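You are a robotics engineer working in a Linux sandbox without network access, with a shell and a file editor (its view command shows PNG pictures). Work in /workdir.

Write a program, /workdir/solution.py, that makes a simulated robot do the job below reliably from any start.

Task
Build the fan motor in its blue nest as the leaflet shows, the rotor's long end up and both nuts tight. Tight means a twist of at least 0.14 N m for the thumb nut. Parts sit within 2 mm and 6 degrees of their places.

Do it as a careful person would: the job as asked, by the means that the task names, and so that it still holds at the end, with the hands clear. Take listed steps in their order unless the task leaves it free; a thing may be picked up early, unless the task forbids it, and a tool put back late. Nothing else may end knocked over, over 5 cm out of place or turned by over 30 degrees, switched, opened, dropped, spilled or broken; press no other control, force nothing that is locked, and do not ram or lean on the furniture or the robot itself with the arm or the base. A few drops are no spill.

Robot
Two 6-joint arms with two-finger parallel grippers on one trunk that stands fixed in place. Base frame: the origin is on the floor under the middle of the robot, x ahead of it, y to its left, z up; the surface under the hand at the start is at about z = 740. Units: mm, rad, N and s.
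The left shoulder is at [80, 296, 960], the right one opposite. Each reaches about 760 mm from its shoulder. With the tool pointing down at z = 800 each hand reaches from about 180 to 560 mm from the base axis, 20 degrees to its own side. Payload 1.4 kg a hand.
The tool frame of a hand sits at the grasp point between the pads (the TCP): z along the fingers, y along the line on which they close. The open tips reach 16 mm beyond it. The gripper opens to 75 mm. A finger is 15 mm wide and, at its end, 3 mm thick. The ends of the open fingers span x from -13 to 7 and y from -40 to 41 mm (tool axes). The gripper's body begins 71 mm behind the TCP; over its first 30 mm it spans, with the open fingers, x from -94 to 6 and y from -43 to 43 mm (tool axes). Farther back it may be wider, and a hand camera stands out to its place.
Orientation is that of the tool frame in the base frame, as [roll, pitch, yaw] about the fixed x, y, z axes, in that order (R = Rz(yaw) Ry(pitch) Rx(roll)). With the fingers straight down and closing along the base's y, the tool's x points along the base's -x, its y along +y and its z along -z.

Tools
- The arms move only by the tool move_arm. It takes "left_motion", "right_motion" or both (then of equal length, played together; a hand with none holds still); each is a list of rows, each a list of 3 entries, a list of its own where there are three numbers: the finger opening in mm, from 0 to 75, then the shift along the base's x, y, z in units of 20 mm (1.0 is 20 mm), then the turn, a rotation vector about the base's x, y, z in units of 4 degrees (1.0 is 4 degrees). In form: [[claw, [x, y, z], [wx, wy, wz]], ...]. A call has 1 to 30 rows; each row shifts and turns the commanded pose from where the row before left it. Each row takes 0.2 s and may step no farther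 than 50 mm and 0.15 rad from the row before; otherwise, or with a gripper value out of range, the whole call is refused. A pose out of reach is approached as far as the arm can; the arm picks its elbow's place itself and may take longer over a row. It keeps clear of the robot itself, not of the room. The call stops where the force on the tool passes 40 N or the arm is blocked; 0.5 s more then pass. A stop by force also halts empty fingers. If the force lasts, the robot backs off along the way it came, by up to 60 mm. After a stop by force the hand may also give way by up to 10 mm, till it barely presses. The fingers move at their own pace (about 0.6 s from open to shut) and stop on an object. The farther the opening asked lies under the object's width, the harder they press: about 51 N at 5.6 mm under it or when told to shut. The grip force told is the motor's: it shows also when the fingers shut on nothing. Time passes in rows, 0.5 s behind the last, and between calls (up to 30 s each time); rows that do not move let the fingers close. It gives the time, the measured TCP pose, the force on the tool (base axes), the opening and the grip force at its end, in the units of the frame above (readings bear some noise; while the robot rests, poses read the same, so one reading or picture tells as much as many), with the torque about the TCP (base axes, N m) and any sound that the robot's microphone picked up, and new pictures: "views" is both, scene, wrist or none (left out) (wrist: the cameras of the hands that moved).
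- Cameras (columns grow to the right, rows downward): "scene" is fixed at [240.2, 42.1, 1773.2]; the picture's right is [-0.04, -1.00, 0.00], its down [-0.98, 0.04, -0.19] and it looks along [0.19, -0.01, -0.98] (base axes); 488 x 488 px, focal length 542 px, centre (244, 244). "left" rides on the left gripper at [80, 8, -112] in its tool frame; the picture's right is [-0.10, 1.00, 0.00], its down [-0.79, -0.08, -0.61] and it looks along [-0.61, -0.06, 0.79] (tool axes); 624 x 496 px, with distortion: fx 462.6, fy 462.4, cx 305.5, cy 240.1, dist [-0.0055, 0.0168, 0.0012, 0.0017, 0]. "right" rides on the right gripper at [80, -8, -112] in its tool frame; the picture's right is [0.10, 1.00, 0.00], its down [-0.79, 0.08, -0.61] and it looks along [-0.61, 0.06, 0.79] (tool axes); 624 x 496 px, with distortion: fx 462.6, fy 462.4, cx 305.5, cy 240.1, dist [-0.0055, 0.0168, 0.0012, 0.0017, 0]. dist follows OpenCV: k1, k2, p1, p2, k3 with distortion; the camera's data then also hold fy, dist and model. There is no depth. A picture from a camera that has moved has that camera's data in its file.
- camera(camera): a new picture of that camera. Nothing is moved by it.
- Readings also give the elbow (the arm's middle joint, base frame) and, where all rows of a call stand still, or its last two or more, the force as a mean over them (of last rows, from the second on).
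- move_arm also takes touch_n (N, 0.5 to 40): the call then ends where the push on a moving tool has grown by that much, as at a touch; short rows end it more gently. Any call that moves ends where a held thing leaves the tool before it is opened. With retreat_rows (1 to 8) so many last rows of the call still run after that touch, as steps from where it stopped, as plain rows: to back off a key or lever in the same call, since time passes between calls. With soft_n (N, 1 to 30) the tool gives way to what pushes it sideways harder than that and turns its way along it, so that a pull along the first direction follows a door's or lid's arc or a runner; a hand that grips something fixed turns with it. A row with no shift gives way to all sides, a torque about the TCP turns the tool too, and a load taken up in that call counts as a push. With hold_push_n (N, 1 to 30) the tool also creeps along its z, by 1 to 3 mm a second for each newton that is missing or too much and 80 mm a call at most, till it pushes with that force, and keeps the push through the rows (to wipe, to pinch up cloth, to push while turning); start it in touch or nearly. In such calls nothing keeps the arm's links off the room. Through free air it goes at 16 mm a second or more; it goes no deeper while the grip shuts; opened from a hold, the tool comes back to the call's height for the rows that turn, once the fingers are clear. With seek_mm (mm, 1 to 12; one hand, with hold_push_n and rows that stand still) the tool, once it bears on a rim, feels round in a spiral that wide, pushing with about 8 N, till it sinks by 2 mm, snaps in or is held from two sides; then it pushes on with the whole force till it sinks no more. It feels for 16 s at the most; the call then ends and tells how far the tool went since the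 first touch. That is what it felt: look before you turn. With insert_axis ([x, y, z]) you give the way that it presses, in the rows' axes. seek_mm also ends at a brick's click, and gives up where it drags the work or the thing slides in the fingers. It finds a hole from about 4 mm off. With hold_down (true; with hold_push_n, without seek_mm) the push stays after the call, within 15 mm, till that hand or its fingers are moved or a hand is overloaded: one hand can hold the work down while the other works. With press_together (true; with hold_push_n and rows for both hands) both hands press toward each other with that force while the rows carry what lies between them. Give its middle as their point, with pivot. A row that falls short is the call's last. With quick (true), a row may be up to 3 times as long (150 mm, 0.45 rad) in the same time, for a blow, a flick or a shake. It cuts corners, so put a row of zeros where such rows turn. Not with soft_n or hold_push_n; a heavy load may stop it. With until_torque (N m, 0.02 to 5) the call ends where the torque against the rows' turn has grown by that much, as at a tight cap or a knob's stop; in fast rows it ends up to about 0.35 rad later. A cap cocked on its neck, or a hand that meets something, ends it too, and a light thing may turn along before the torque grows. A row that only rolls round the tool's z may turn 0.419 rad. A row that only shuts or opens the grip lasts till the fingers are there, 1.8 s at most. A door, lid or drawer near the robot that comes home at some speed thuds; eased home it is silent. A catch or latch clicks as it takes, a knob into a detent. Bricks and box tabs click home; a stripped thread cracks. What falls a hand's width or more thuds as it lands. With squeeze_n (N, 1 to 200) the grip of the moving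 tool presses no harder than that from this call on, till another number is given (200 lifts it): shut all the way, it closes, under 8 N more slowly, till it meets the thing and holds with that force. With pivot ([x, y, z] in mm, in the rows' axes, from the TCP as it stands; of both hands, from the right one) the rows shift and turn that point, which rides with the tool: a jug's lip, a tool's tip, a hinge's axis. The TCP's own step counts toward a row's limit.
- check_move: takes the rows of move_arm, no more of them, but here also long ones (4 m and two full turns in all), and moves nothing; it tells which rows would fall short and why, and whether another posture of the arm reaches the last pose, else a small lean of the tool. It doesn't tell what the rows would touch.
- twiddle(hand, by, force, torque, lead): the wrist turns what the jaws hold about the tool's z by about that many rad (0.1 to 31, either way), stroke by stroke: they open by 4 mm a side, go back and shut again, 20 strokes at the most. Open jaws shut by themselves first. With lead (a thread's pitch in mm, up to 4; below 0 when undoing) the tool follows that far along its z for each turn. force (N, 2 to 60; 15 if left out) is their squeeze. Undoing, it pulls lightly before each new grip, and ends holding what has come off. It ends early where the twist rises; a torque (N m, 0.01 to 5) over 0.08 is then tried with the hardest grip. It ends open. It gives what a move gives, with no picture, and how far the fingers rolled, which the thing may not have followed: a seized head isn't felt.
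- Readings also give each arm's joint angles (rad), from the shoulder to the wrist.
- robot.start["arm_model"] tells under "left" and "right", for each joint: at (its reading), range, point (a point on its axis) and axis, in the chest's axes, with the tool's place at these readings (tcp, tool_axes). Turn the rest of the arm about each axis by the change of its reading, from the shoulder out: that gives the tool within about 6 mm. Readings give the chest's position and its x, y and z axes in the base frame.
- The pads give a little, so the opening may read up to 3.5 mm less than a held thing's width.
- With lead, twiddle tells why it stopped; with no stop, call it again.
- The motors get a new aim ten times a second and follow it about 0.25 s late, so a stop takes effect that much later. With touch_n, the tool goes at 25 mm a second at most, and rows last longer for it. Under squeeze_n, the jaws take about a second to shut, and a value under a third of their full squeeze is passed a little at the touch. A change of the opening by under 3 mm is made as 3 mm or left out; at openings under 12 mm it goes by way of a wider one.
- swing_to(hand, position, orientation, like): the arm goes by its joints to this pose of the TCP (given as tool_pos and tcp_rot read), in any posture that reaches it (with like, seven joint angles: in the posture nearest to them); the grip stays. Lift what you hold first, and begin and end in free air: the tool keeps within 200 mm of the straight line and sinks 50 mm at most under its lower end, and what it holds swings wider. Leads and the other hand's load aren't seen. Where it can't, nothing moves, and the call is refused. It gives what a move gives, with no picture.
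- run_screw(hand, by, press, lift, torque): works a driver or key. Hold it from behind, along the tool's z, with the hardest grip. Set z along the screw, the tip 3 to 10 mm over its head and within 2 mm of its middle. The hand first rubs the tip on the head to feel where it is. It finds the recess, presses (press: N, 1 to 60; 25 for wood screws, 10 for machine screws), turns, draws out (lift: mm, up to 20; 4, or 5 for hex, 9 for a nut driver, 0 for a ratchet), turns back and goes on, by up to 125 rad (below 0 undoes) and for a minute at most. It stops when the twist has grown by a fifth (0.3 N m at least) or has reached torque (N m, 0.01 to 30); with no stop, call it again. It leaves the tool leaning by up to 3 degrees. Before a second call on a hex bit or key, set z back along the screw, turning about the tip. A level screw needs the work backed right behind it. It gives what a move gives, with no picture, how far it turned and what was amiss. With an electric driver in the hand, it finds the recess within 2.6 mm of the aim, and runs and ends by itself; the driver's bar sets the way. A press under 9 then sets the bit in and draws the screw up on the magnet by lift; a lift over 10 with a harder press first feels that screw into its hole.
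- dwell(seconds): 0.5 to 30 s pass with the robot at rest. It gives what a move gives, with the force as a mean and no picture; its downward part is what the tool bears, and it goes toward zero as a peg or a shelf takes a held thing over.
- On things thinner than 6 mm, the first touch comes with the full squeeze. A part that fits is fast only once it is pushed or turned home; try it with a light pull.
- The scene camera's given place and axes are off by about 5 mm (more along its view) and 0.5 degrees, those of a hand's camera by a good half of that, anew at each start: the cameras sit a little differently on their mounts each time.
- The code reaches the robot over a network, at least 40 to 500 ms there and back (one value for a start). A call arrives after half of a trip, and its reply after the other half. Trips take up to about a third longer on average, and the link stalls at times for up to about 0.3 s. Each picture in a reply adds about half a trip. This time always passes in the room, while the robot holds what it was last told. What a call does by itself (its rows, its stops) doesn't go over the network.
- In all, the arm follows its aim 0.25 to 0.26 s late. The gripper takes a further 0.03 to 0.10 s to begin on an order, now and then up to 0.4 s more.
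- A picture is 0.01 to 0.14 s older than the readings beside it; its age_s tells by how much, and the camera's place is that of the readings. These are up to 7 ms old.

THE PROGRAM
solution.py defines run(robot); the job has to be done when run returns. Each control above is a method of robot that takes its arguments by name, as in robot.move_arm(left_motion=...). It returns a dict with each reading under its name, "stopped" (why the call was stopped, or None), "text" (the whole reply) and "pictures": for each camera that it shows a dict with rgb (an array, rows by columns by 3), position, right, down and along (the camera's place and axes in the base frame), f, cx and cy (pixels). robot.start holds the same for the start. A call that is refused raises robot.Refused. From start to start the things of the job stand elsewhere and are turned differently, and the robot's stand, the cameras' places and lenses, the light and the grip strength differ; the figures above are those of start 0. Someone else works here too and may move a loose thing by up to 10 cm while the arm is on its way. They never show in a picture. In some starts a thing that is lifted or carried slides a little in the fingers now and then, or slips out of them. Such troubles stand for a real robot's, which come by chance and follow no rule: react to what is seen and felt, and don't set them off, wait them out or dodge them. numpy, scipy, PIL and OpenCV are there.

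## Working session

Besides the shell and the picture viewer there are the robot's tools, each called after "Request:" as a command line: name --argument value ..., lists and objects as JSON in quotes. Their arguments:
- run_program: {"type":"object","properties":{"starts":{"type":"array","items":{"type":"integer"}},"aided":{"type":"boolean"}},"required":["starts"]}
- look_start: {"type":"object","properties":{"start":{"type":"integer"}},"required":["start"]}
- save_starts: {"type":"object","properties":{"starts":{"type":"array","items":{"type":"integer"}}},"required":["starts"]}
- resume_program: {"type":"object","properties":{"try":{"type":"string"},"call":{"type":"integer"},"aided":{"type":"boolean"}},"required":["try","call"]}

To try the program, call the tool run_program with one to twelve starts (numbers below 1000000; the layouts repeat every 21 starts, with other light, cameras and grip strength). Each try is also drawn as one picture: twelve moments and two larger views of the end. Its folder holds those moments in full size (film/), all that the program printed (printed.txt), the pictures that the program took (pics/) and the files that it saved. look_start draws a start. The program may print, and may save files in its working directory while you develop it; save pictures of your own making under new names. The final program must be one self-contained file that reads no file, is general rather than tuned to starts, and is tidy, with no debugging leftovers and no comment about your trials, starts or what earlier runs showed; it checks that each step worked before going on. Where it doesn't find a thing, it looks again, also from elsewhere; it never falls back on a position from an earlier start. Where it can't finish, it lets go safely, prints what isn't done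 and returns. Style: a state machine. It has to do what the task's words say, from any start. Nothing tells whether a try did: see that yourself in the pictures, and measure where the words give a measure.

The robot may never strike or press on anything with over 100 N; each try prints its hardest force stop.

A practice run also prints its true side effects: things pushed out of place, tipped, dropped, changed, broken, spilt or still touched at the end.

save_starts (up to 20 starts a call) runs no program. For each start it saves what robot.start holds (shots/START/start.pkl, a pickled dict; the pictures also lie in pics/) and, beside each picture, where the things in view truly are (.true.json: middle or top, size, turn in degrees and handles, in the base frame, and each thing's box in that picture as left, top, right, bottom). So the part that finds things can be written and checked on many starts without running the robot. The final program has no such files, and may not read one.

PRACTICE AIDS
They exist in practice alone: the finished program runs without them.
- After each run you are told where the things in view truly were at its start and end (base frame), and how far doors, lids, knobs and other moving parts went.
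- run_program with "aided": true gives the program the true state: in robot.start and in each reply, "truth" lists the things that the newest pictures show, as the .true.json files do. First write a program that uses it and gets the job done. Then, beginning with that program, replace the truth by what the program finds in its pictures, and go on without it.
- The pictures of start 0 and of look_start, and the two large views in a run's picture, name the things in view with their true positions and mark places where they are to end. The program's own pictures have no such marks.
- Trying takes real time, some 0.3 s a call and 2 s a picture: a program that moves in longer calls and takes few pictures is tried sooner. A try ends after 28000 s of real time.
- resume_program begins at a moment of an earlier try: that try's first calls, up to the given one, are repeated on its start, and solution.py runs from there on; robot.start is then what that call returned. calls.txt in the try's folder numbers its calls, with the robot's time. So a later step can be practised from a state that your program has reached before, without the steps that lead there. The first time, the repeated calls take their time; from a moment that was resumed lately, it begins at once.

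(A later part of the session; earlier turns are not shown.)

```bash
cd /workdir; ls; wc -l src/*.py devrun.py; cat src/a_geom.py
```

```text
an1.py
an10.py
an11.py
an12.py
an13.py
an14.py
an15.py
an16.py
an17.py
an2.py
an3.py
an4.py
an5.py
an6.py
an7.py
an8.py
an9.py
base0.py
build.py
crop.py
dev.py
devrun.py
exp1.py
exp2.py
exp3.py
exp4.py
exp5.py
exp6.py
kin0.py
mont.py
parts_dev.py
pics
plot.py
runs
shots
solution.py
src
start0
tile.py
tmp
  229 src/a_geom.py
  154 src/b_shapes.py
  134 src/c_view.py
   50 src/d_arm.py
  241 src/e_hand.py
  194 devrun.py
 1002 total
import itertools
import math

import cv2
import numpy as np
from scipy.spatial import ConvexHull
from scipy.spatial.transform import Rotation

# ---------------------------------------------------------------------------------------------
# Poses (4 x 4 matrices, mm)
# ---------------------------------------------------------------------------------------------

DEG = math.pi / 180
UP = np.array([0.0, 0.0, 1.0])


def pose(position=(0, 0, 0), rotation=None):
    t = np.eye(4)
    t[:3, 3] = position
    if rotation is not None:
        t[:3, :3] = rotation
    return t


def turn(rotvec):
    return cv2.Rodrigues(np.asarray(rotvec, float))[0]


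def rotvec(rotation):
    return Rotation.from_matrix(rotation).as_rotvec()


def upright(position, yaw=0.0):
    return pose(position, turn(UP * yaw))


def inverse(t):
    return pose(-t[:3, :3].T @ t[:3, 3], t[:3, :3].T)


def apply(t, points):
    return np.asarray(points, float) @ t[:3, :3].T + t[:3, 3]


def shifted(t, shift):
    return pose(t[:3, 3] + shift, t[:3, :3])


def nudged(t, step):
    """The pose shifted by step[:3] and turned about its own origin by step[3:], in outer axes."""
    return pose(t[:3, 3] + step[:3], turn(step[3:]) @ t[:3, :3])


def difference(a, b):
    """The step that nudges b onto a."""
    return np.r_[a[:3, 3] - b[:3, 3], rotvec(a[:3, :3] @ b[:3, :3].T)]


def yaw_of(t):
    return math.atan2(t[1, 0], t[0, 0])


def lean_of(t):
    return math.acos(np.clip(t[2, 2], -1, 1))


def wrap(angle, period=2 * math.pi):
    return (angle + period / 2) % period - period / 2


def unit(v):
    return v / np.maximum(np.linalg.norm(v, axis=-1, keepdims=True), 1e-9)


def tool_axes(heading, tilt):
    """Fingers down, closing level, their tips swung out by `tilt` toward `heading`."""
    return turn(UP * heading) @ turn([0, -tilt, 0]) @ np.diag([-1.0, 1.0, -1.0])


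# ---------------------------------------------------------------------------------------------
# Shapes: solids that hide things, and edges to be found in pictures
# ---------------------------------------------------------------------------------------------


class Prism:
    """An upright cylinder or square block, with a round or square bore if one is given."""

    def __init__(self, half, z, centre=(0, 0), bore=0.0, square=False, square_bore=False):
        self.half = np.ones(2) * half
        self.z = z
        self.centre = np.array(centre, float)
        self.bore = bore
        self.square = square
        self.square_bore = square_bore

    def hides(self, points, eye):
        ray = eye - points
        dz = np.where(np.abs(ray[:, 2]) < 1e-6, 1e-6, ray[:, 2])
        ends = (np.array(self.z)[:, None] - points[:, 2]) / dz
        near, far = np.maximum(ends.min(0), 0), np.minimum(ends.max(0), 1)
        a = points[:, :2] + near[:, None] * ray[:, :2] - self.centre
        run = (far - near)[:, None] * ray[:, :2] + 1e-9
        if self.square:
            cuts = np.stack([(-self.half - a) / run, (self.half - a) / run])
            hit = np.maximum(cuts.min(0).max(1), 0) < np.minimum(cuts.max(0).min(1), 1)
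        else:
            along = np.clip(-(a * run).sum(1) / (run * run).sum(1), 0, 1)
            hit = np.linalg.norm(a + along[:, None] * run, axis=1) < self.half[0]
        if self.bore:
            order = np.inf if self.square_bore else 2
            hit &= np.linalg.norm([a, a + run], ord=order, axis=2).max(0) > self.bore
        return hit & (near < far)

    def distance(self, points):
        flat = np.abs(points[:, :2] - self.centre)
        if self.square:
            over = flat - self.half
            side = np.linalg.norm(np.maximum(over, 0), axis=1) + np.minimum(over.max(1), 0)
        else:
            side = np.linalg.norm(flat, axis=1) - self.half[0]
        if self.bore:
            order = np.inf if self.square_bore else 2
            side = np.maximum(side, self.bore - np.linalg.norm(flat, ord=order, axis=1))
        height = np.maximum(self.z[0] - points[:, 2], points[:, 2] - self.z[1])
        return np.hypot(np.maximum(side, 0), np.maximum(height, 0)) + np.minimum(np.maximum(side, height), 0)


class Hull:
    """The convex solid round some corners."""

    def __init__(self, corners, margin=0.0):
        self.planes = np.unique(ConvexHull(corners).equations.round(5), axis=0)
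        self.planes[:, 3] -= margin

    def hides(self, points, eye):
        height = points @ self.planes[:, :3].T + self.planes[:, 3]
        rate = (eye - points) @ self.planes[:, :3].T + 1e-9
        cut = -height / rate
        enter = np.where(rate < 0, cut, 0).max(1)
        leave = np.where(rate > 0, cut, 1).min(1)
        return np.maximum(enter, 0) < np.minimum(leave, 1)

    def distance(self, points):
        return (points @ self.planes[:, :3].T + self.planes[:, 3]).max(1)


# How the colour (red, green, blue) changes across an edge, outward; ANY takes every change.
ANY = (0.0, 0.0, 0.0)
DARKER = (-0.58, -0.58, -0.58)
BRIGHTER = (0.58, 0.58, 0.58)
FROM_BLUE = (0.4, 0.6, -1.0)
TO_BLUE = (-0.9, -0.1, 1.0)
FROM_BRASS = (-1.0, 0.0, 0.8)
FROM_COPPER = (-1.0, 0.2, 0.6)
FROM_RED = (-1.0, 0.6, 0.6)
TO_RED = (1.0, -0.6, -0.6)


class Shape:
    """A rigid thing. Each edge sample has a place, a tangent, an outward way and a colour change."""

    def __init__(self, solids=()):
        self.solids = list(solids)
        self.samples = np.zeros((0, 12))
        self.flanks = np.zeros((0, 7))

    def add(self, places, tangents, outward, colour):
        columns = [np.broadcast_to(c, np.shape(places)) for c in (places, tangents, outward, colour)]
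        self.samples = np.vstack([self.samples, np.hstack(columns)])

    def joined(self, other):
        both = Shape(self.solids + other.solids)
        both.samples = np.vstack([self.samples, other.samples])
        both.flanks = np.vstack([self.flanks, other.flanks])
        return both

    def line(self, start, end, outward, colour=ANY, pitch=2.5):
        start, end = np.array(start, float), np.array(end, float)
        count = max(2, int(np.linalg.norm(end - start) / pitch))
        along = (np.arange(count)[:, None] + 0.5) / count
        self.add(start + along * (end - start), unit(end - start), outward, colour)

    def circle(self, radius, z, colour=ANY, centre=(0, 0), outward=(1, 0), pitch=1.6, arc=(0, 360)):
        """`outward` is (radial, upward)."""
        count = max(4, int((arc[1] - arc[0]) * DEG * radius / pitch))
        angle = (arc[0] + (np.arange(count) + 0.5) / count * (arc[1] - arc[0])) * DEG
        radial = np.c_[np.cos(angle), np.sin(angle), np.zeros(count)]
        self.add(radius * radial + [*centre, z], np.cross(UP, radial),
                 outward[0] * radial + outward[1] * UP, colour)

    def outline(self, half, z, colour=ANY, outward=(1, 0), corner=0.0, trim=1.0):
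        half = np.ones(2) * half
        for quarter, (sx, sy) in enumerate([(1, 1), (-1, 1), (-1, -1), (1, -1)]):
            normal = np.array([[1, 0, 0], [0, 1, 0], [-1, 0, 0], [0, -1, 0]][quarter], float)
            middle = normal * [*half, 0] + UP * z
            span = np.cross(UP, normal) * (half[1 - quarter % 2] - (corner or trim))
            self.line(middle - span, middle + span, outward[0] * normal + outward[1] * UP, colour)
            if corner:
                self.circle(corner, z, colour, (half - corner) * [sx, sy], outward,
                            arc=(90 * quarter, 90 * quarter + 90))

    def flank(self, radius, z, colour=ANY, centre=(0, 0), pitch=2.0):
        """The two sides of a cylinder; where they lie depends on the point of view."""
        count = max(1, int((z[1] - z[0]) / pitch))
        heights = z[0] + (np.arange(count) + 0.5) / count * (z[1] - z[0])
        self.flanks = np.vstack([self.flanks, [[*centre, h, radius, *colour] for h in heights]])

    def edges(self, eye):
        axis, radius = self.flanks[:, :3], self.flanks[:, 3:4]
        toward = (eye - axis) * [1, 1, 0]
        cosine = np.minimum(radius / np.linalg.norm(toward + 1e-9, axis=1, keepdims=True), 1)
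        rows = [self.samples]
        for side in (1, -1):
            radial = unit(toward) * cosine + side * np.cross(UP, unit(toward)) * np.sqrt(1 - cosine ** 2)
            rows.append(np.hstack([axis + radius * radial, np.broadcast_to(UP, axis.shape),
                                   radial, self.flanks[:, 4:]]))
        return np.vstack(rows)


def hidden(points, eye, bodies):
    """Which points lie behind one of the bodies, given as (shape, pose)."""
    points = points + 0.5 * unit(eye - points)
    behind = np.zeros(len(points), bool)
    for shape, place in bodies:
        back = inverse(place)
        local, local_eye = apply(back, points), apply(back, eye)
        for solid in shape.solids:
            behind |= solid.hides(local, local_eye)
    return behind
```

```bash
cd /workdir; cat src/b_shapes.py src/c_view.py
```

```text
# ---------------------------------------------------------------------------------------------
# The gripper, in its tool frame
# ---------------------------------------------------------------------------------------------

FINGER_FRONT = 6.5  # x of the straight face on the camera's side
FINGER_END = 16.4  # z of the tips
FINGER_THICKNESS = [(16.4, 2.9), (-10.5, 7.8), (-47.0, 22.5), (-61.0, 24.0)]  # z, outer y
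FINGER_BACK = [(16.4, -5.2, 0.0), (4.0, -16.6, 0.2), (-16.0, -34.6, 1.4), (-36.0, -53.2, 2.8),
               (-61.0, -90.0, 4.0)]  # z, x and inner y of the sloping edge
LENS = np.array([80.0, 0.0, -112.0])


def finger_section(z):
    """(x of the sloping edge, inner y, outer y) of a finger at a place along it."""
    back, thickness = np.array(FINGER_BACK[::-1]), np.array(FINGER_THICKNESS[::-1])
    return (np.interp(z, back[:, 0], back[:, 1]), np.interp(z, back[:, 0], back[:, 2]),
            np.interp(z, thickness[:, 0], thickness[:, 1]))


def gripper_shape(opening, side, margin=0.6):
    """`side` is +1 for the left hand and -1 for its mirror image, the right one."""
    shape = Shape()
    for way in (1, -1):
        def at(x, y, z):
            return [x, way * (opening / 2 + y), z]

        for levels in ((FINGER_END, -10.5), (-10.5, -36.0), (-36.0, -61.0)):
            corners = []
            for z in levels:
                back, inner, outer = finger_section(z)
                corners += [at(FINGER_FRONT, inner, z), at(FINGER_FRONT, outer, z),
                            at(back, inner, z), at(back, inner + 2.5, z)]
            shape.solids.append(Hull(corners, margin))
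        shape.line(at(FINGER_FRONT, 3.18, 15), at(FINGER_FRONT, 7.39, -8), [0, way, 0], pitch=1.5)
        shape.line(at(FINGER_FRONT, 8.79, -13), at(FINGER_FRONT, 19.98, -40), [0, way, 0], pitch=1.5)
        shape.line(at(FINGER_FRONT, 0.2, 16.6), at(FINGER_FRONT, 2.4, 16.6), [0, 0, 1], pitch=0.5)
        sloping = [at(*finger_section(z)[:2], z) for z in (14, 4, -16, -24 if way == side else -34)]
        for start, end in zip(sloping, sloping[1:]):
            shape.line(start, end, [0, -way, 0], pitch=2.0)
    rail = side * (opening / 2 + np.array([-38.0, 25.0]))
    shape.solids.append(Hull(list(itertools.product((-40, 7), rail, (-60, -72))), margin))
    shape.solids.append(Hull(list(itertools.product((-94, 7), (-45, 45), (-71, -101))), margin))
    return shape


# ---------------------------------------------------------------------------------------------
# The nest and the motor's parts, each with its origin in the middle of its foot
# ---------------------------------------------------------------------------------------------

BENCH = 740.0
CORNER = 23.25  # the posts, studs and corner holes lie at plus and minus this
CORNERS = [(sx * CORNER, sy * CORNER) for sx in (1, -1) for sy in (1, -1)]
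STUDS = [(CORNER, -CORNER), (-CORNER, CORNER)]
STUD_TOP = 78.5


def nest_shape():
    shape = Shape([Prism((43.1, 57.05), (0, 7.65), square=True),
                   Prism(41.5, (7.65, 17.1), bore=30.3, square=True, square_bore=True)])
    shape.outline((43.1, 57.05), 7.65)
    shape.outline((43.1, 57.05), 1.2, FROM_BLUE, (0.3, -1))
    shape.outline(41.5, 17.1)
    shape.outline(30.3, 17.1, outward=(-1, 0))
    return shape


def rear_shape():
    """The rear bracket; its origin is that of the nest in which it lies."""
    shape = Shape([Prism(29.0, (8, 14.0), square=True, bore=5.0), Prism(14.4, (14.0, 17.4), bore=11.7)])
    shape.circle(14.4, 17.4)
    shape.circle(11.7, 17.4, outward=(-1, 0))
    shape.circle(5.0, 14.1, DARKER, outward=(-1, 0))
    for centre in CORNERS:
        shape.solids.append(Prism(5.03, (14.0, 29.95), centre))
        shape.circle(5.03, 29.95, centre=centre)
        shape.flank(5.03, (18, 28), centre=centre)
    for centre in STUDS:
        shape.solids.append(Prism(2.5, (29.95, STUD_TOP - 0.8), centre))
        shape.flank(2.5, (68.3, 76.2), centre=centre, pitch=1)
        shape.circle(2.5, 66.6, centre=centre, outward=(0.3, -1), pitch=0.8)
        shape.circle(1.65, STUD_TOP, centre=centre, outward=(1, 1), pitch=0.8)
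    return shape


def bearing_shape():
    shape = Shape([Prism(10.6, (0, 6.4), bore=4.6)])
    shape.circle(11.1, 6.56, pitch=1.3)
    shape.circle(10.95, 0, outward=(0.3, -1), pitch=2.5)
    shape.flank(10.95, (1, 6))
    shape.circle(9.08, 7, FROM_RED, pitch=1.3)
    shape.circle(6.21, 7, TO_RED, pitch=1.3)
    shape.circle(3.96, 6.3, DARKER, outward=(-1, 0), pitch=1.3)
    return shape


def rounded_slab(half, z, bore=0.0):
    return [Prism((half, 23), z, square=True, bore=bore), Prism((23, half), z, square=True, bore=bore),
            *(Prism(half - CORNER, z, centre) for centre in CORNERS)]


def stator_shape():
    shape = Shape([*rounded_slab(28.3, (8.2, 27.7), 18.2), Prism(24.8, (0, 35.2), bore=19.6)])
    shape.outline(28.65, 27.9, corner=5.6)
    shape.outline(28.65, 8.05, outward=(0.3, -1), corner=5.6)
    for centre in CORNERS:
        shape.circle(2.87, 27.9, DARKER, centre, (-1, 0), pitch=1.5)
        shape.flank(5.5, (10, 26), centre=centre)
    shape.circle(25.25, 35.6, FROM_COPPER, pitch=2.5)
    shape.circle(19.3, 35.6, FROM_COPPER, outward=(-1, 0), pitch=2.5)
    shape.circle(24.95, 28.0, FROM_COPPER, outward=(0.3, -1), pitch=2.5)
    shape.flank(24.95, (29, 35), FROM_COPPER)
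    shape.circle(17.7, 27.9, DARKER, outward=(-1, 0), pitch=2.5)
    return shape


def rotor_shape():
    shape = Shape([Prism(17.1, (20.4, 39.6)), Prism(5.6, (11, 48.5)), Prism(3.5, (0, 92))])
    shape.circle(17.6, 39.9, DARKER)
    shape.circle(17.4, 36.8, DARKER, outward=(0.3, -1))
    shape.circle(17.4, 23.0, BRIGHTER, outward=(0.3, -1))
    shape.circle(17.4, 20.0, outward=(0.3, -1))
    shape.flank(17.4, (24, 36), BRIGHTER)
    shape.circle(6.0, 48.8)
    shape.flank(6.0, (42, 48))
    shape.flank(3.8, (51, 91))
    shape.flank(3.8, (1, 10))
    return shape


def bracket_shape():
    shape = Shape([*rounded_slab(28.7, (16.2, 19.8)), Prism(11.5, (19, 23.3), bore=5.3), Prism(14, (13, 17))])
    shape.outline(29.15, 20.0, corner=6.3)
    shape.outline(29.15, 16.05, outward=(0.3, -1), corner=6.3)
    for centre in CORNERS:
        shape.solids.append(Prism(5.2, (0, 16.2), centre))
        shape.circle(2.85, 20.0, DARKER, centre, (-1, 0), pitch=1.5)
        shape.flank(5.5, (1, 15), centre=centre)
        shape.circle(5.5, 0, centre=centre, outward=(0.3, -1))
    shape.circle(11.9, 23.55)
    shape.circle(11.9, 20.1, outward=(0.3, -1))
    shape.circle(5.05, 23.55, DARKER, outward=(-1, 0))
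    return shape


def nut_shape():
    shape = Shape([Prism(8.5, (4.0, 11.5), bore=3), Prism(5.2, (0, 4.0))])
    shape.circle(8.99, 12, FROM_BRASS, pitch=1.2)
    shape.circle(8.99, 3.85, FROM_BRASS, outward=(0.3, -1), pitch=1.2)
    shape.flank(8.85, (4.5, 11), FROM_BRASS, pitch=1)
    shape.circle(2.76, 11.87, DARKER, outward=(-1, 0), pitch=1)
    shape.circle(5.5, 0, FROM_BRASS, outward=(0.3, -1), pitch=1.2)
    return shape


# ---------------------------------------------------------------------------------------------
# Pictures, and fitting shapes to them
# ---------------------------------------------------------------------------------------------


class Fit:
    """A pose found in a picture, with its information matrix and the share of edges that agree."""

    def __init__(self, place, information, agreement, count):
        self.place = place
        self.information = information
        self.agreement = agreement
        self.count = count

    def good(self, agreement=0.55, count=25):
        return self.agreement >= agreement and self.count >= count


class View:
    """An undistorted picture and the pose of its camera (x right, y down, z along)."""

    def __init__(self, picture):
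        self.focal = np.array([picture["f"], picture.get("fy", picture["f"])], float)
        self.centre = np.array([picture["cx"], picture["cy"]], float)
        rgb = np.ascontiguousarray(picture["rgb"]).astype(np.float32)
        self.size = np.array(rgb.shape[1::-1])
        if picture.get("dist") is not None:
            matrix = np.diag([*self.focal, 1.0])
            matrix[:2, 2] = self.centre
            maps = cv2.initUndistortRectifyMap(matrix, np.array(picture["dist"], float), None, matrix,
                                               tuple(map(int, self.size)), cv2.CV_32FC1)
            rgb = cv2.remap(rgb, *maps, cv2.INTER_CUBIC, borderMode=cv2.BORDER_REPLICATE)
        self.rgb = np.clip(rgb, 0, 255)
        smooth = cv2.GaussianBlur(self.rgb, (0, 0), 0.7)
        self.slope = [cv2.Scharr(smooth, cv2.CV_32F, *axis) / 32 for axis in ((1, 0), (0, 1))]
        self.level = cv2.GaussianBlur(self.rgb.mean(2), (0, 0), 4) + 25
        axes = np.array([picture["right"], picture["down"], picture["along"]], float).T
        self.camera = pose(picture["position"], Rotation.from_matrix(axes).as_matrix())

    @property
    def eye(self):
        return self.camera[:3, 3]

    def project(self, points):
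        local = apply(inverse(self.camera), points)
        return local[..., :2] / np.maximum(local[..., 2:], 1) * self.focal + self.centre

    def inside(self, pixels, border=3):
        return ((pixels > border) & (pixels < self.size - 1 - border)).all(-1)

    def rays(self, pixels):
        flat = (np.asarray(pixels, float) - self.centre) / self.focal
        return np.concatenate([flat, np.ones_like(flat[..., :1])], -1) @ self.camera[:3, :3].T

    def on_level(self, pixels, z):
        ray = self.rays(pixels)
        return self.eye + ray * (z - self.eye[2]) / np.minimum(ray[..., 2:], -1e-3)

    def read(self, image, pixels):
        pixels = np.asarray(pixels, np.float32)
        return cv2.remap(image, pixels[..., 0], pixels[..., 1], cv2.INTER_LINEAR)

    def edges(self, shape, place, others=()):
        """The visible edge samples: places in the shape's frame, normals in the picture, colours."""
        rows = shape.edges(apply(inverse(place), self.eye))
        points = apply(place, rows[:, :3])
        pixels = self.project(points)
        along = self.project(apply(place, rows[:, :3] + 0.1 * rows[:, 3:6])) - pixels
        out = self.project(apply(place, rows[:, :3] + 0.1 * rows[:, 6:9])) - pixels
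        normals = unit(along[:, ::-1] * [1, -1])
        normals *= np.sign((normals * out).sum(1, keepdims=True) + 1e-12)
        lifted = apply(place, rows[:, :3] + 0.15 * rows[:, 6:9])
        seen = self.inside(pixels) & ~hidden(lifted, self.eye, [(shape, place), *others])
        return rows[seen, :3], normals[seen], rows[seen, 9:]

    def strength(self, pixels, normals, colours):
        """How well an edge of the given kind shows at each pixel (samples by candidates), 0 to 1."""
        slope = sum(self.read(self.slope[k], pixels) * normals[:, k, None, None] for k in (0, 1))
        signed = np.maximum((slope * colours[:, None]).sum(2), 0)
        free = ~colours.any(1, keepdims=True)
        contrast = np.where(free, np.linalg.norm(slope, axis=2), signed) / (self.read(self.level, pixels) + 1e-3)
        return contrast ** 2 / (contrast ** 2 + 0.035 ** 2), contrast

    def best_shift(self, shape, place, reach, others=(), pitch=2.0):
        """The shift in the picture at which the shape's edges show best, and their mean strength."""
        local, normals, colours = self.edges(shape, place, others)
        if len(local) < 10:
            return np.zeros(2), 0.0
        keep = slice(None, None, max(1, len(local) // 120))
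        steps = np.arange(-reach, reach + 0.1, pitch)
        shifts = np.stack(np.meshgrid(steps, steps), -1).reshape(-1, 2)
        pixels = self.project(apply(place, local[keep]))[:, None] + shifts
        score = self.strength(pixels, normals[keep], colours[keep])[0].mean(0)
        return shifts[score.argmax()], float(score.max())

    def match(self, pixels, normals, colours, spread):
        """For each sample, the offset along its normal to the likeliest edge, and a weight."""
        steps = np.arange(-2.5 * spread - 1.5, 2.5 * spread + 1.6, 0.5)
        strength, contrast = self.strength(pixels[:, None] + normals[:, None] * steps[:, None], normals, colours)
        before, middle, after = contrast[:, :-2], contrast[:, 1:-1], contrast[:, 2:]
        peak = (middle >= before) & (middle > after)
        offsets = steps[1:-1] + 0.25 * (before - after) / np.minimum(before - 2 * middle + after, -1e-9) * peak
        weights = peak * strength[:, 1:-1] * np.exp(-0.5 * (offsets / spread) ** 2)
        best = (np.arange(len(pixels)), weights.argmax(1))
        return offsets[best], weights[best]

    def fit(self, shape, prior, covariance, others=(), start=None, spreads=(4, 3, 2, 1.5, 1, 0.8, 0.8)):
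        """Refines the shape's pose on its edges; `covariance` is that of a nudge of `prior`."""
        place = prior if start is None else start
        stiffness = np.linalg.inv(covariance)
        information = np.zeros((6, 6))
        for spread in spreads:
            local, normals, colours = self.edges(shape, place, others)
            if len(local) < 8:
                return Fit(prior, np.zeros((6, 6)), 0.0, 0)
            points = apply(place, local)
            pixels = self.project(points)
            offsets, weights = self.match(pixels, normals, colours, spread)
            pull = np.stack([((self.project(points + 0.01 * axis) - pixels) * normals).sum(1) / 0.01
                             for axis in np.eye(3)], 1)
            jacobian = np.hstack([pull, np.cross(points - place[:3, 3], pull)])
            scale = weights / (0.5 + 0.5 * spread) ** 2 / 2
            information = jacobian.T @ (jacobian * scale[:, None])
            step = np.linalg.solve(information + stiffness,
                                   jacobian.T @ (scale * offsets) + stiffness @ difference(prior, place))
            place = nudged(place, step)
        return Fit(place, information, float((weights > 0.25).mean()), len(local))


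def uncertainty(shift, angle):
    """A covariance from spreads of the shift (mm) and of the turn (degrees), each one or three."""
    return np.diag(np.r_[np.ones(3) * shift, np.ones(3) * angle * DEG] ** 2)
```

```bash
cd /workdir; cat src/d_arm.py src/e_hand.py
```

```text
# ---------------------------------------------------------------------------------------------
# Arm kinematics
# ---------------------------------------------------------------------------------------------


class Chain:
    """The six joints of one arm, from the model that the robot gives."""

    def __init__(self, start, name):
        model = start["arm_model"][name]
        chest = pose(start["chest position"], Rotation.from_matrix(np.array(start["chest axes"]).T).as_matrix())
        self.used = [i for i, axis in enumerate(model["axis"]) if np.linalg.norm(axis) > 0.5]
        self.zero = np.array(model["at"])[self.used]
        self.limits = np.array(model["range"])[self.used]
        self.points = apply(chest, np.array(model["point"])[self.used])
        self.axes = unit(np.array(model["axis"])[self.used] @ chest[:3, :3].T)
        self.tool = chest @ pose(model["tcp"], Rotation.from_matrix(np.array(model["tool_axes"]).T).as_matrix())

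    def frames(self, joints):
        """The tool's pose, and a point on each joint's axis and its direction."""
        moved, points, axes = np.eye(4), [], []
        for point, axis, angle in zip(self.points, self.axes, joints - self.zero):
            points.append(apply(moved, point))
            axes.append(moved[:3, :3] @ axis)
            rotation = turn(axis * angle)
            moved = moved @ pose(point - rotation @ point, rotation)
        return moved @ self.tool, np.array(points), np.array(axes)

    def forward(self, joints):
        return self.frames(joints)[0]

    def jacobian(self, joints):
        tool, points, axes = self.frames(joints)
        return np.vstack([np.cross(axes, tool[:3, 3] - points).T, axes.T])

    def solve(self, target, joints, steps=40):
        """Joint angles for a tool pose, starting from `joints`, and what is missed (mm)."""
        weights = np.r_[np.ones(3), np.ones(3) * 200]
        joints = np.array(joints, float)
        for _ in range(steps):
            tool, points, axes = self.frames(joints)
            miss = difference(target, tool) * weights
            if np.linalg.norm(miss) < 0.01:
                break
            jacobian = np.vstack([np.cross(axes, tool[:3, 3] - points).T, 200 * axes.T])
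            step = np.linalg.solve(jacobian.T @ jacobian + 9 * np.eye(6), jacobian.T @ miss)
            joints = np.clip(joints + step * min(1, 0.4 / (np.abs(step).max() + 1e-12)), *self.limits.T)
        return joints, float(np.linalg.norm(miss))


# ---------------------------------------------------------------------------------------------
# A hand: where it truly is, and how to take it somewhere
# ---------------------------------------------------------------------------------------------

OPEN = 75.0
FRICTION = np.array([5.0, 15.0, 12.0, 8.0, 7.5, 7.5]) * 1e-3  # how far each joint trails its aim (rad)
PLAY = np.array([3.0, 0.5, 0.5, 1.0, 2.0, 1.0]) * 1e-3  # half the backlash of each joint (rad)
STIFFNESS = np.array([80.0, 80.0, 80.0, 10.0, 10.0, 10.0])  # N m per rad
LINK_MASSES = (1.2, 1.0, 0.45, 0.4, 0.75)

# The errors that each hand learns from its pictures.
OFFSETS, SAG, SLACK, TOOL, MOUNTING, LOCAL, SUBJECT = (slice(i, i + 6) for i in range(0, 42, 6))
ERROR_SPREAD = np.r_[[0.04] * 6, [0.002, 0.005, 0.005, 0.01, 0.01, 0.01], [0.4] * 6, [1.5] * 3, [0.01] * 3,
                     [10.0] * 3, [0.02] * 3, [0.5] * 3, [0.002] * 3, [0.0] * 6]


def lever(arm):
    """Turns a nudge about one point into the same nudge about a point `arm` further."""
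    matrix = np.eye(6)
    matrix[:3, 3:] = np.cross(arm, np.eye(3))
    return matrix


class Hand:
    """Poses are true ones, in the frame that the nest fixes; `joints` are the motors' readings."""

    def __init__(self, robot, name):
        self.robot = robot
        self.name = name
        self.side = 1 if name == "left" else -1
        self.chain = Chain(robot.start, name)
        self.errors = np.zeros(len(ERROR_SPREAD))
        self.doubt = np.diag(ERROR_SPREAD ** 2)
        self.subject = None
        self.load = 0.0
        self.free = True
        self.slack = np.zeros(6)
        self.droop = np.zeros(6)
        self.friction = FRICTION.copy()
        self.claw = OPEN
        self.joints = np.array(robot.start[name + "_joint angles"])[self.chain.used]
        self.take(robot.start)
        self.command = self.read
        self.aim = self.joints
        self.mount = inverse(self.read) @ View(robot.start["pictures"][name]).camera

    # ----- readings

    def take(self, reply):
        self.reply = reply
        self.read = pose(reply[self.name + "_tool_pos"],
                         Rotation.from_euler("xyz", reply[self.name + "_tcp_rot"]).as_matrix())
        self.opening = reply[self.name + "_opening"]
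        joints = np.array(reply[self.name + "_joint angles"])[self.chain.used]
        weights = np.array([5.0] * 3 + [0.7e3] * 3)  # against the noise of the joints' own readings
        slopes = self.chain.jacobian(joints) * weights[:, None]
        miss = difference(self.read, self.chain.forward(joints)) * weights
        self.pass_through(joints + np.linalg.solve(slopes.T @ slopes + 1e6 * np.eye(6), slopes.T @ miss))

    def pass_through(self, joints):
        """Follows the backlash, and lets the local error fade with the way gone."""
        self.slack = np.clip(self.slack + (joints - self.joints) / PLAY, -1, 1)
        way = np.linalg.norm(joints - self.joints)
        self.joints = joints
        kept = math.exp(-way / 0.6)
        self.errors[LOCAL] *= kept
        self.doubt[LOCAL] *= kept
        self.doubt[:, LOCAL] *= kept
        self.doubt[LOCAL, LOCAL] += np.diag(ERROR_SPREAD[LOCAL] ** 2) * (1 - kept ** 2 + 0.03)

    def model(self, joints):
        """The true pose at these readings, and how it depends on the errors."""
        tool, points, axes = self.chain.frames(joints)
        centres = [points[1:3].mean(0), points[2:4].mean(0), points[3], points[4], apply(tool, [-43, 0, -95]), tool[:3, 3]]
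        torque = np.zeros(6)
        for link, (mass, centre) in enumerate(zip((*LINK_MASSES, self.load), centres)):
            torque[:link + 2] += (np.cross(centre - points, -9.81e-3 * mass * UP) * axes).sum(1)[:link + 2]
        slack = -PLAY * self.slack
        e = self.errors
        true_joints = joints + e[OFFSETS] + e[SAG] * torque + (1 + e[SLACK]) * slack
        shoulder = self.chain.points[0]
        place = nudged(pose(shoulder), e[MOUNTING]) @ pose(-shoulder) @ self.chain.forward(true_joints)
        place = nudged(place @ nudged(np.eye(4), e[TOOL]), e[LOCAL])
        jacobian = self.chain.jacobian(true_joints)
        return place, np.hstack([jacobian, jacobian * torque, jacobian * slack, np.kron(np.eye(2), place[:3, :3]),
                                 lever(place[:3, 3] - shoulder), np.eye(6), np.zeros((6, 6))])

    @property
    def place(self):
        return self.model(self.joints)[0]

    def joints_for(self, target, joints=None):
        """The readings at which the tool is at `target`, and what is missed (mm)."""
        joints = self.joints if joints is None else joints
        for _ in range(3):
            joints, miss = self.chain.solve(self.chain.forward(joints) @ inverse(self.model(joints)[0]) @ target, joints)
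        return joints, miss

    def body(self, opening=None):
        return gripper_shape(self.opening if opening is None else opening, self.side), self.place

    # ----- pictures

    def view(self):
        """A picture from this hand's camera, at the pose that the camera is believed to have."""
        if self.name not in (self.reply.get("pictures") or {}):
            self.reply = {**self.reply, "pictures": self.robot.camera(camera=self.name)["pictures"]}
        view = View(self.reply["pictures"][self.name])
        view.camera = self.place @ self.mount
        return view

    def find_mount(self):
        """Measures how the camera sits, from the outline of the fingers."""
        view = self.view()
        view.camera = self.mount
        fingers = gripper_shape(self.opening, self.side)
        fingers.solids = []
        tries = []
        for depth in (-4, 0, 4):
            start = pose(view.camera[:3, 2] * depth)
            shift, score = view.best_shift(fingers, start, 30)
            tries.append((score, shifted(start, (view.rays(view.centre + shift) - view.rays(view.centre)) * 130)))
        fit = view.fit(fingers, np.eye(4), uncertainty(3, 0.25), start=max(tries, key=lambda t: t[0])[1],
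                       spreads=(6, 4, 4, 3, 2, 1.5, 1, 0.8))
        if fit.good(0.75):
            self.mount = inverse(fit.place) @ self.mount
        return fit.good(0.75)

    def attend(self, place, covariance):
        """Makes a loose thing the subject, whose pose is then learnt along with the hand's errors."""
        self.subject = place
        self.errors[SUBJECT] = 0
        self.doubt[SUBJECT] = self.doubt[:, SUBJECT] = 0
        self.doubt[SUBJECT, SUBJECT] = covariance

    def sight(self, place, loose):
        """How the apparent pose of a thing at `place` depends on the errors."""
        tool, slopes = self.model(self.joints)
        slopes = -lever(place[:3, 3] - tool[:3, 3]) @ slopes
        slopes[:, SUBJECT] = np.eye(6) * loose
        return slopes

    def measure(self, view, shape, place=None, others=(), start=None, **options):
        """Fits a fixed thing at `place`, or else the subject."""
        loose = place is None
        place = self.subject if loose else place
        slopes = self.sight(place, loose)
        covariance = slopes @ self.doubt @ slopes.T
        fit = view.fit(shape, place, covariance, [self.body(), *others], start, **options)
        fit.slopes, fit.covariance, fit.step = slopes, covariance, difference(fit.place, place)
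        return fit

    def learn(self, fit, view=None):
        shared = self.doubt @ fit.slopes.T
        self.errors += shared @ np.linalg.solve(fit.covariance, fit.step)
        self.doubt -= shared @ np.linalg.solve(np.eye(6) + fit.information @ fit.covariance, fit.information) @ shared.T
        self.doubt = (self.doubt + self.doubt.T) / 2
        if self.subject is not None:
            self.subject = nudged(self.subject, self.errors[SUBJECT])
            self.errors[SUBJECT] = 0
        if view is not None:
            view.camera = self.place @ self.mount

    # ----- moves

    def play(self, aims, claws=None, look=False, **options):
        """One row for each set of joint aims. Returns why the robot stopped, or None."""
        claws = [self.claw] * len(aims) if claws is None else claws
        if look:
            aims, claws = [*aims, aims[-1]], [*claws, claws[-1]]
        for first in range(0, len(aims), 30):
            rows = []
            for aim, claw in zip(aims[first:first + 30], claws[first:first + 30]):
                command = self.chain.forward(aim)
                step = difference(command, self.command)
                rows.append([float(claw), (step[:3] / 20).tolist(), (step[3:] / (4 * DEG)).tolist()])
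                self.command, self.aim, self.claw = command, aim, claw
            if look and first + 30 >= len(aims):
                options["views"] = "wrist"
            reply = self.robot.move_arm(**{self.name + "_motion": rows}, **options)
            self.take(reply)
            if "the measured one" in reply["text"]:
                self.command, self.aim = self.read, self.joints
            if reply["stopped"]:
                return reply["stopped"]
        return None

    def rows_through(self, aims, pace):
        """Joint aims for rows of at most `pace` mm that pass through `aims`, easing in and out."""
        aims = np.array([self.aim, *aims])
        fine = np.vstack([np.linspace(a, b, 2 + int(np.abs(b - a).max() / 0.05))[:-1] for a, b in zip(aims, aims[1:])]
                         + [aims[-1:]])
        poses = [self.chain.forward(joints) for joints in fine]
        steps = np.array([difference(b, a) for a, b in zip(poses, poses[1:])])
        way = np.r_[0, np.cumsum(np.maximum(np.linalg.norm(steps[:, :3], axis=1),
                                            np.linalg.norm(steps[:, 3:], axis=1) * 300) + 1e-9)]
        count = math.ceil(way[-1] / pace) + (way[-1] > pace / 2)
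        speeds = np.minimum(1, np.minimum(np.arange(count) + 1, count - np.arange(count)) / 2)
        marks = np.cumsum(speeds) / speeds.sum() * way[-1]
        return list(np.array([np.interp(marks, way, column) for column in fine.T]).T)

    def go_joints(self, route, pace=40, claw=None, **options):
        """Follows a list of joint readings, aiming beyond the last one by what friction will keep back."""
        route = [self.joints, *route]
        way = route[-1] - route[-2]
        lead = np.where(np.abs(way) > 1e-4, np.sign(way), 0)
        aims = [joints - self.droop for joints in route[1:]]
        aims[-1] = aims[-1] + lead * self.friction
        aims = self.rows_through(aims, pace)
        for joints in route[1:-1]:
            self.pass_through(joints)
        self.claw = self.claw if claw is None else claw
        stopped = self.play(aims, **options)
        if not stopped and self.free:
            surprise = np.clip(self.joints - route[-1], -0.02, 0.02) * np.abs(lead)
            stuck = np.abs(self.joints - route[-2]) < 1e-3
            surprise = np.where(stuck, -lead * np.maximum(np.abs(way), 2.5e-3), surprise)
            self.droop += 0.4 * surprise
            self.friction = np.clip(self.friction - 0.25 * surprise * lead, 0.5 * FRICTION, 2 * FRICTION)
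        return stopped

    def line(self, targets):
        """Joint readings along straight lines through the given poses."""
        route, place, joints = [], self.place, self.joints
        for target in targets:
            step = difference(target, place)
            count = 1 + int(max(np.linalg.norm(step[:3]) / 25, np.linalg.norm(step[3:]) / 0.15))
            for i in range(count):
                joints, _ = self.joints_for(nudged(place, step * (i + 1) / count), joints)
                route.append(joints)
            place = target
        return route

    def go(self, *targets, **options):
        return self.go_joints(self.line(targets), **options)

    def grip(self, claw, **options):
        self.claw = claw
        return self.play([self.aim], **options)
```

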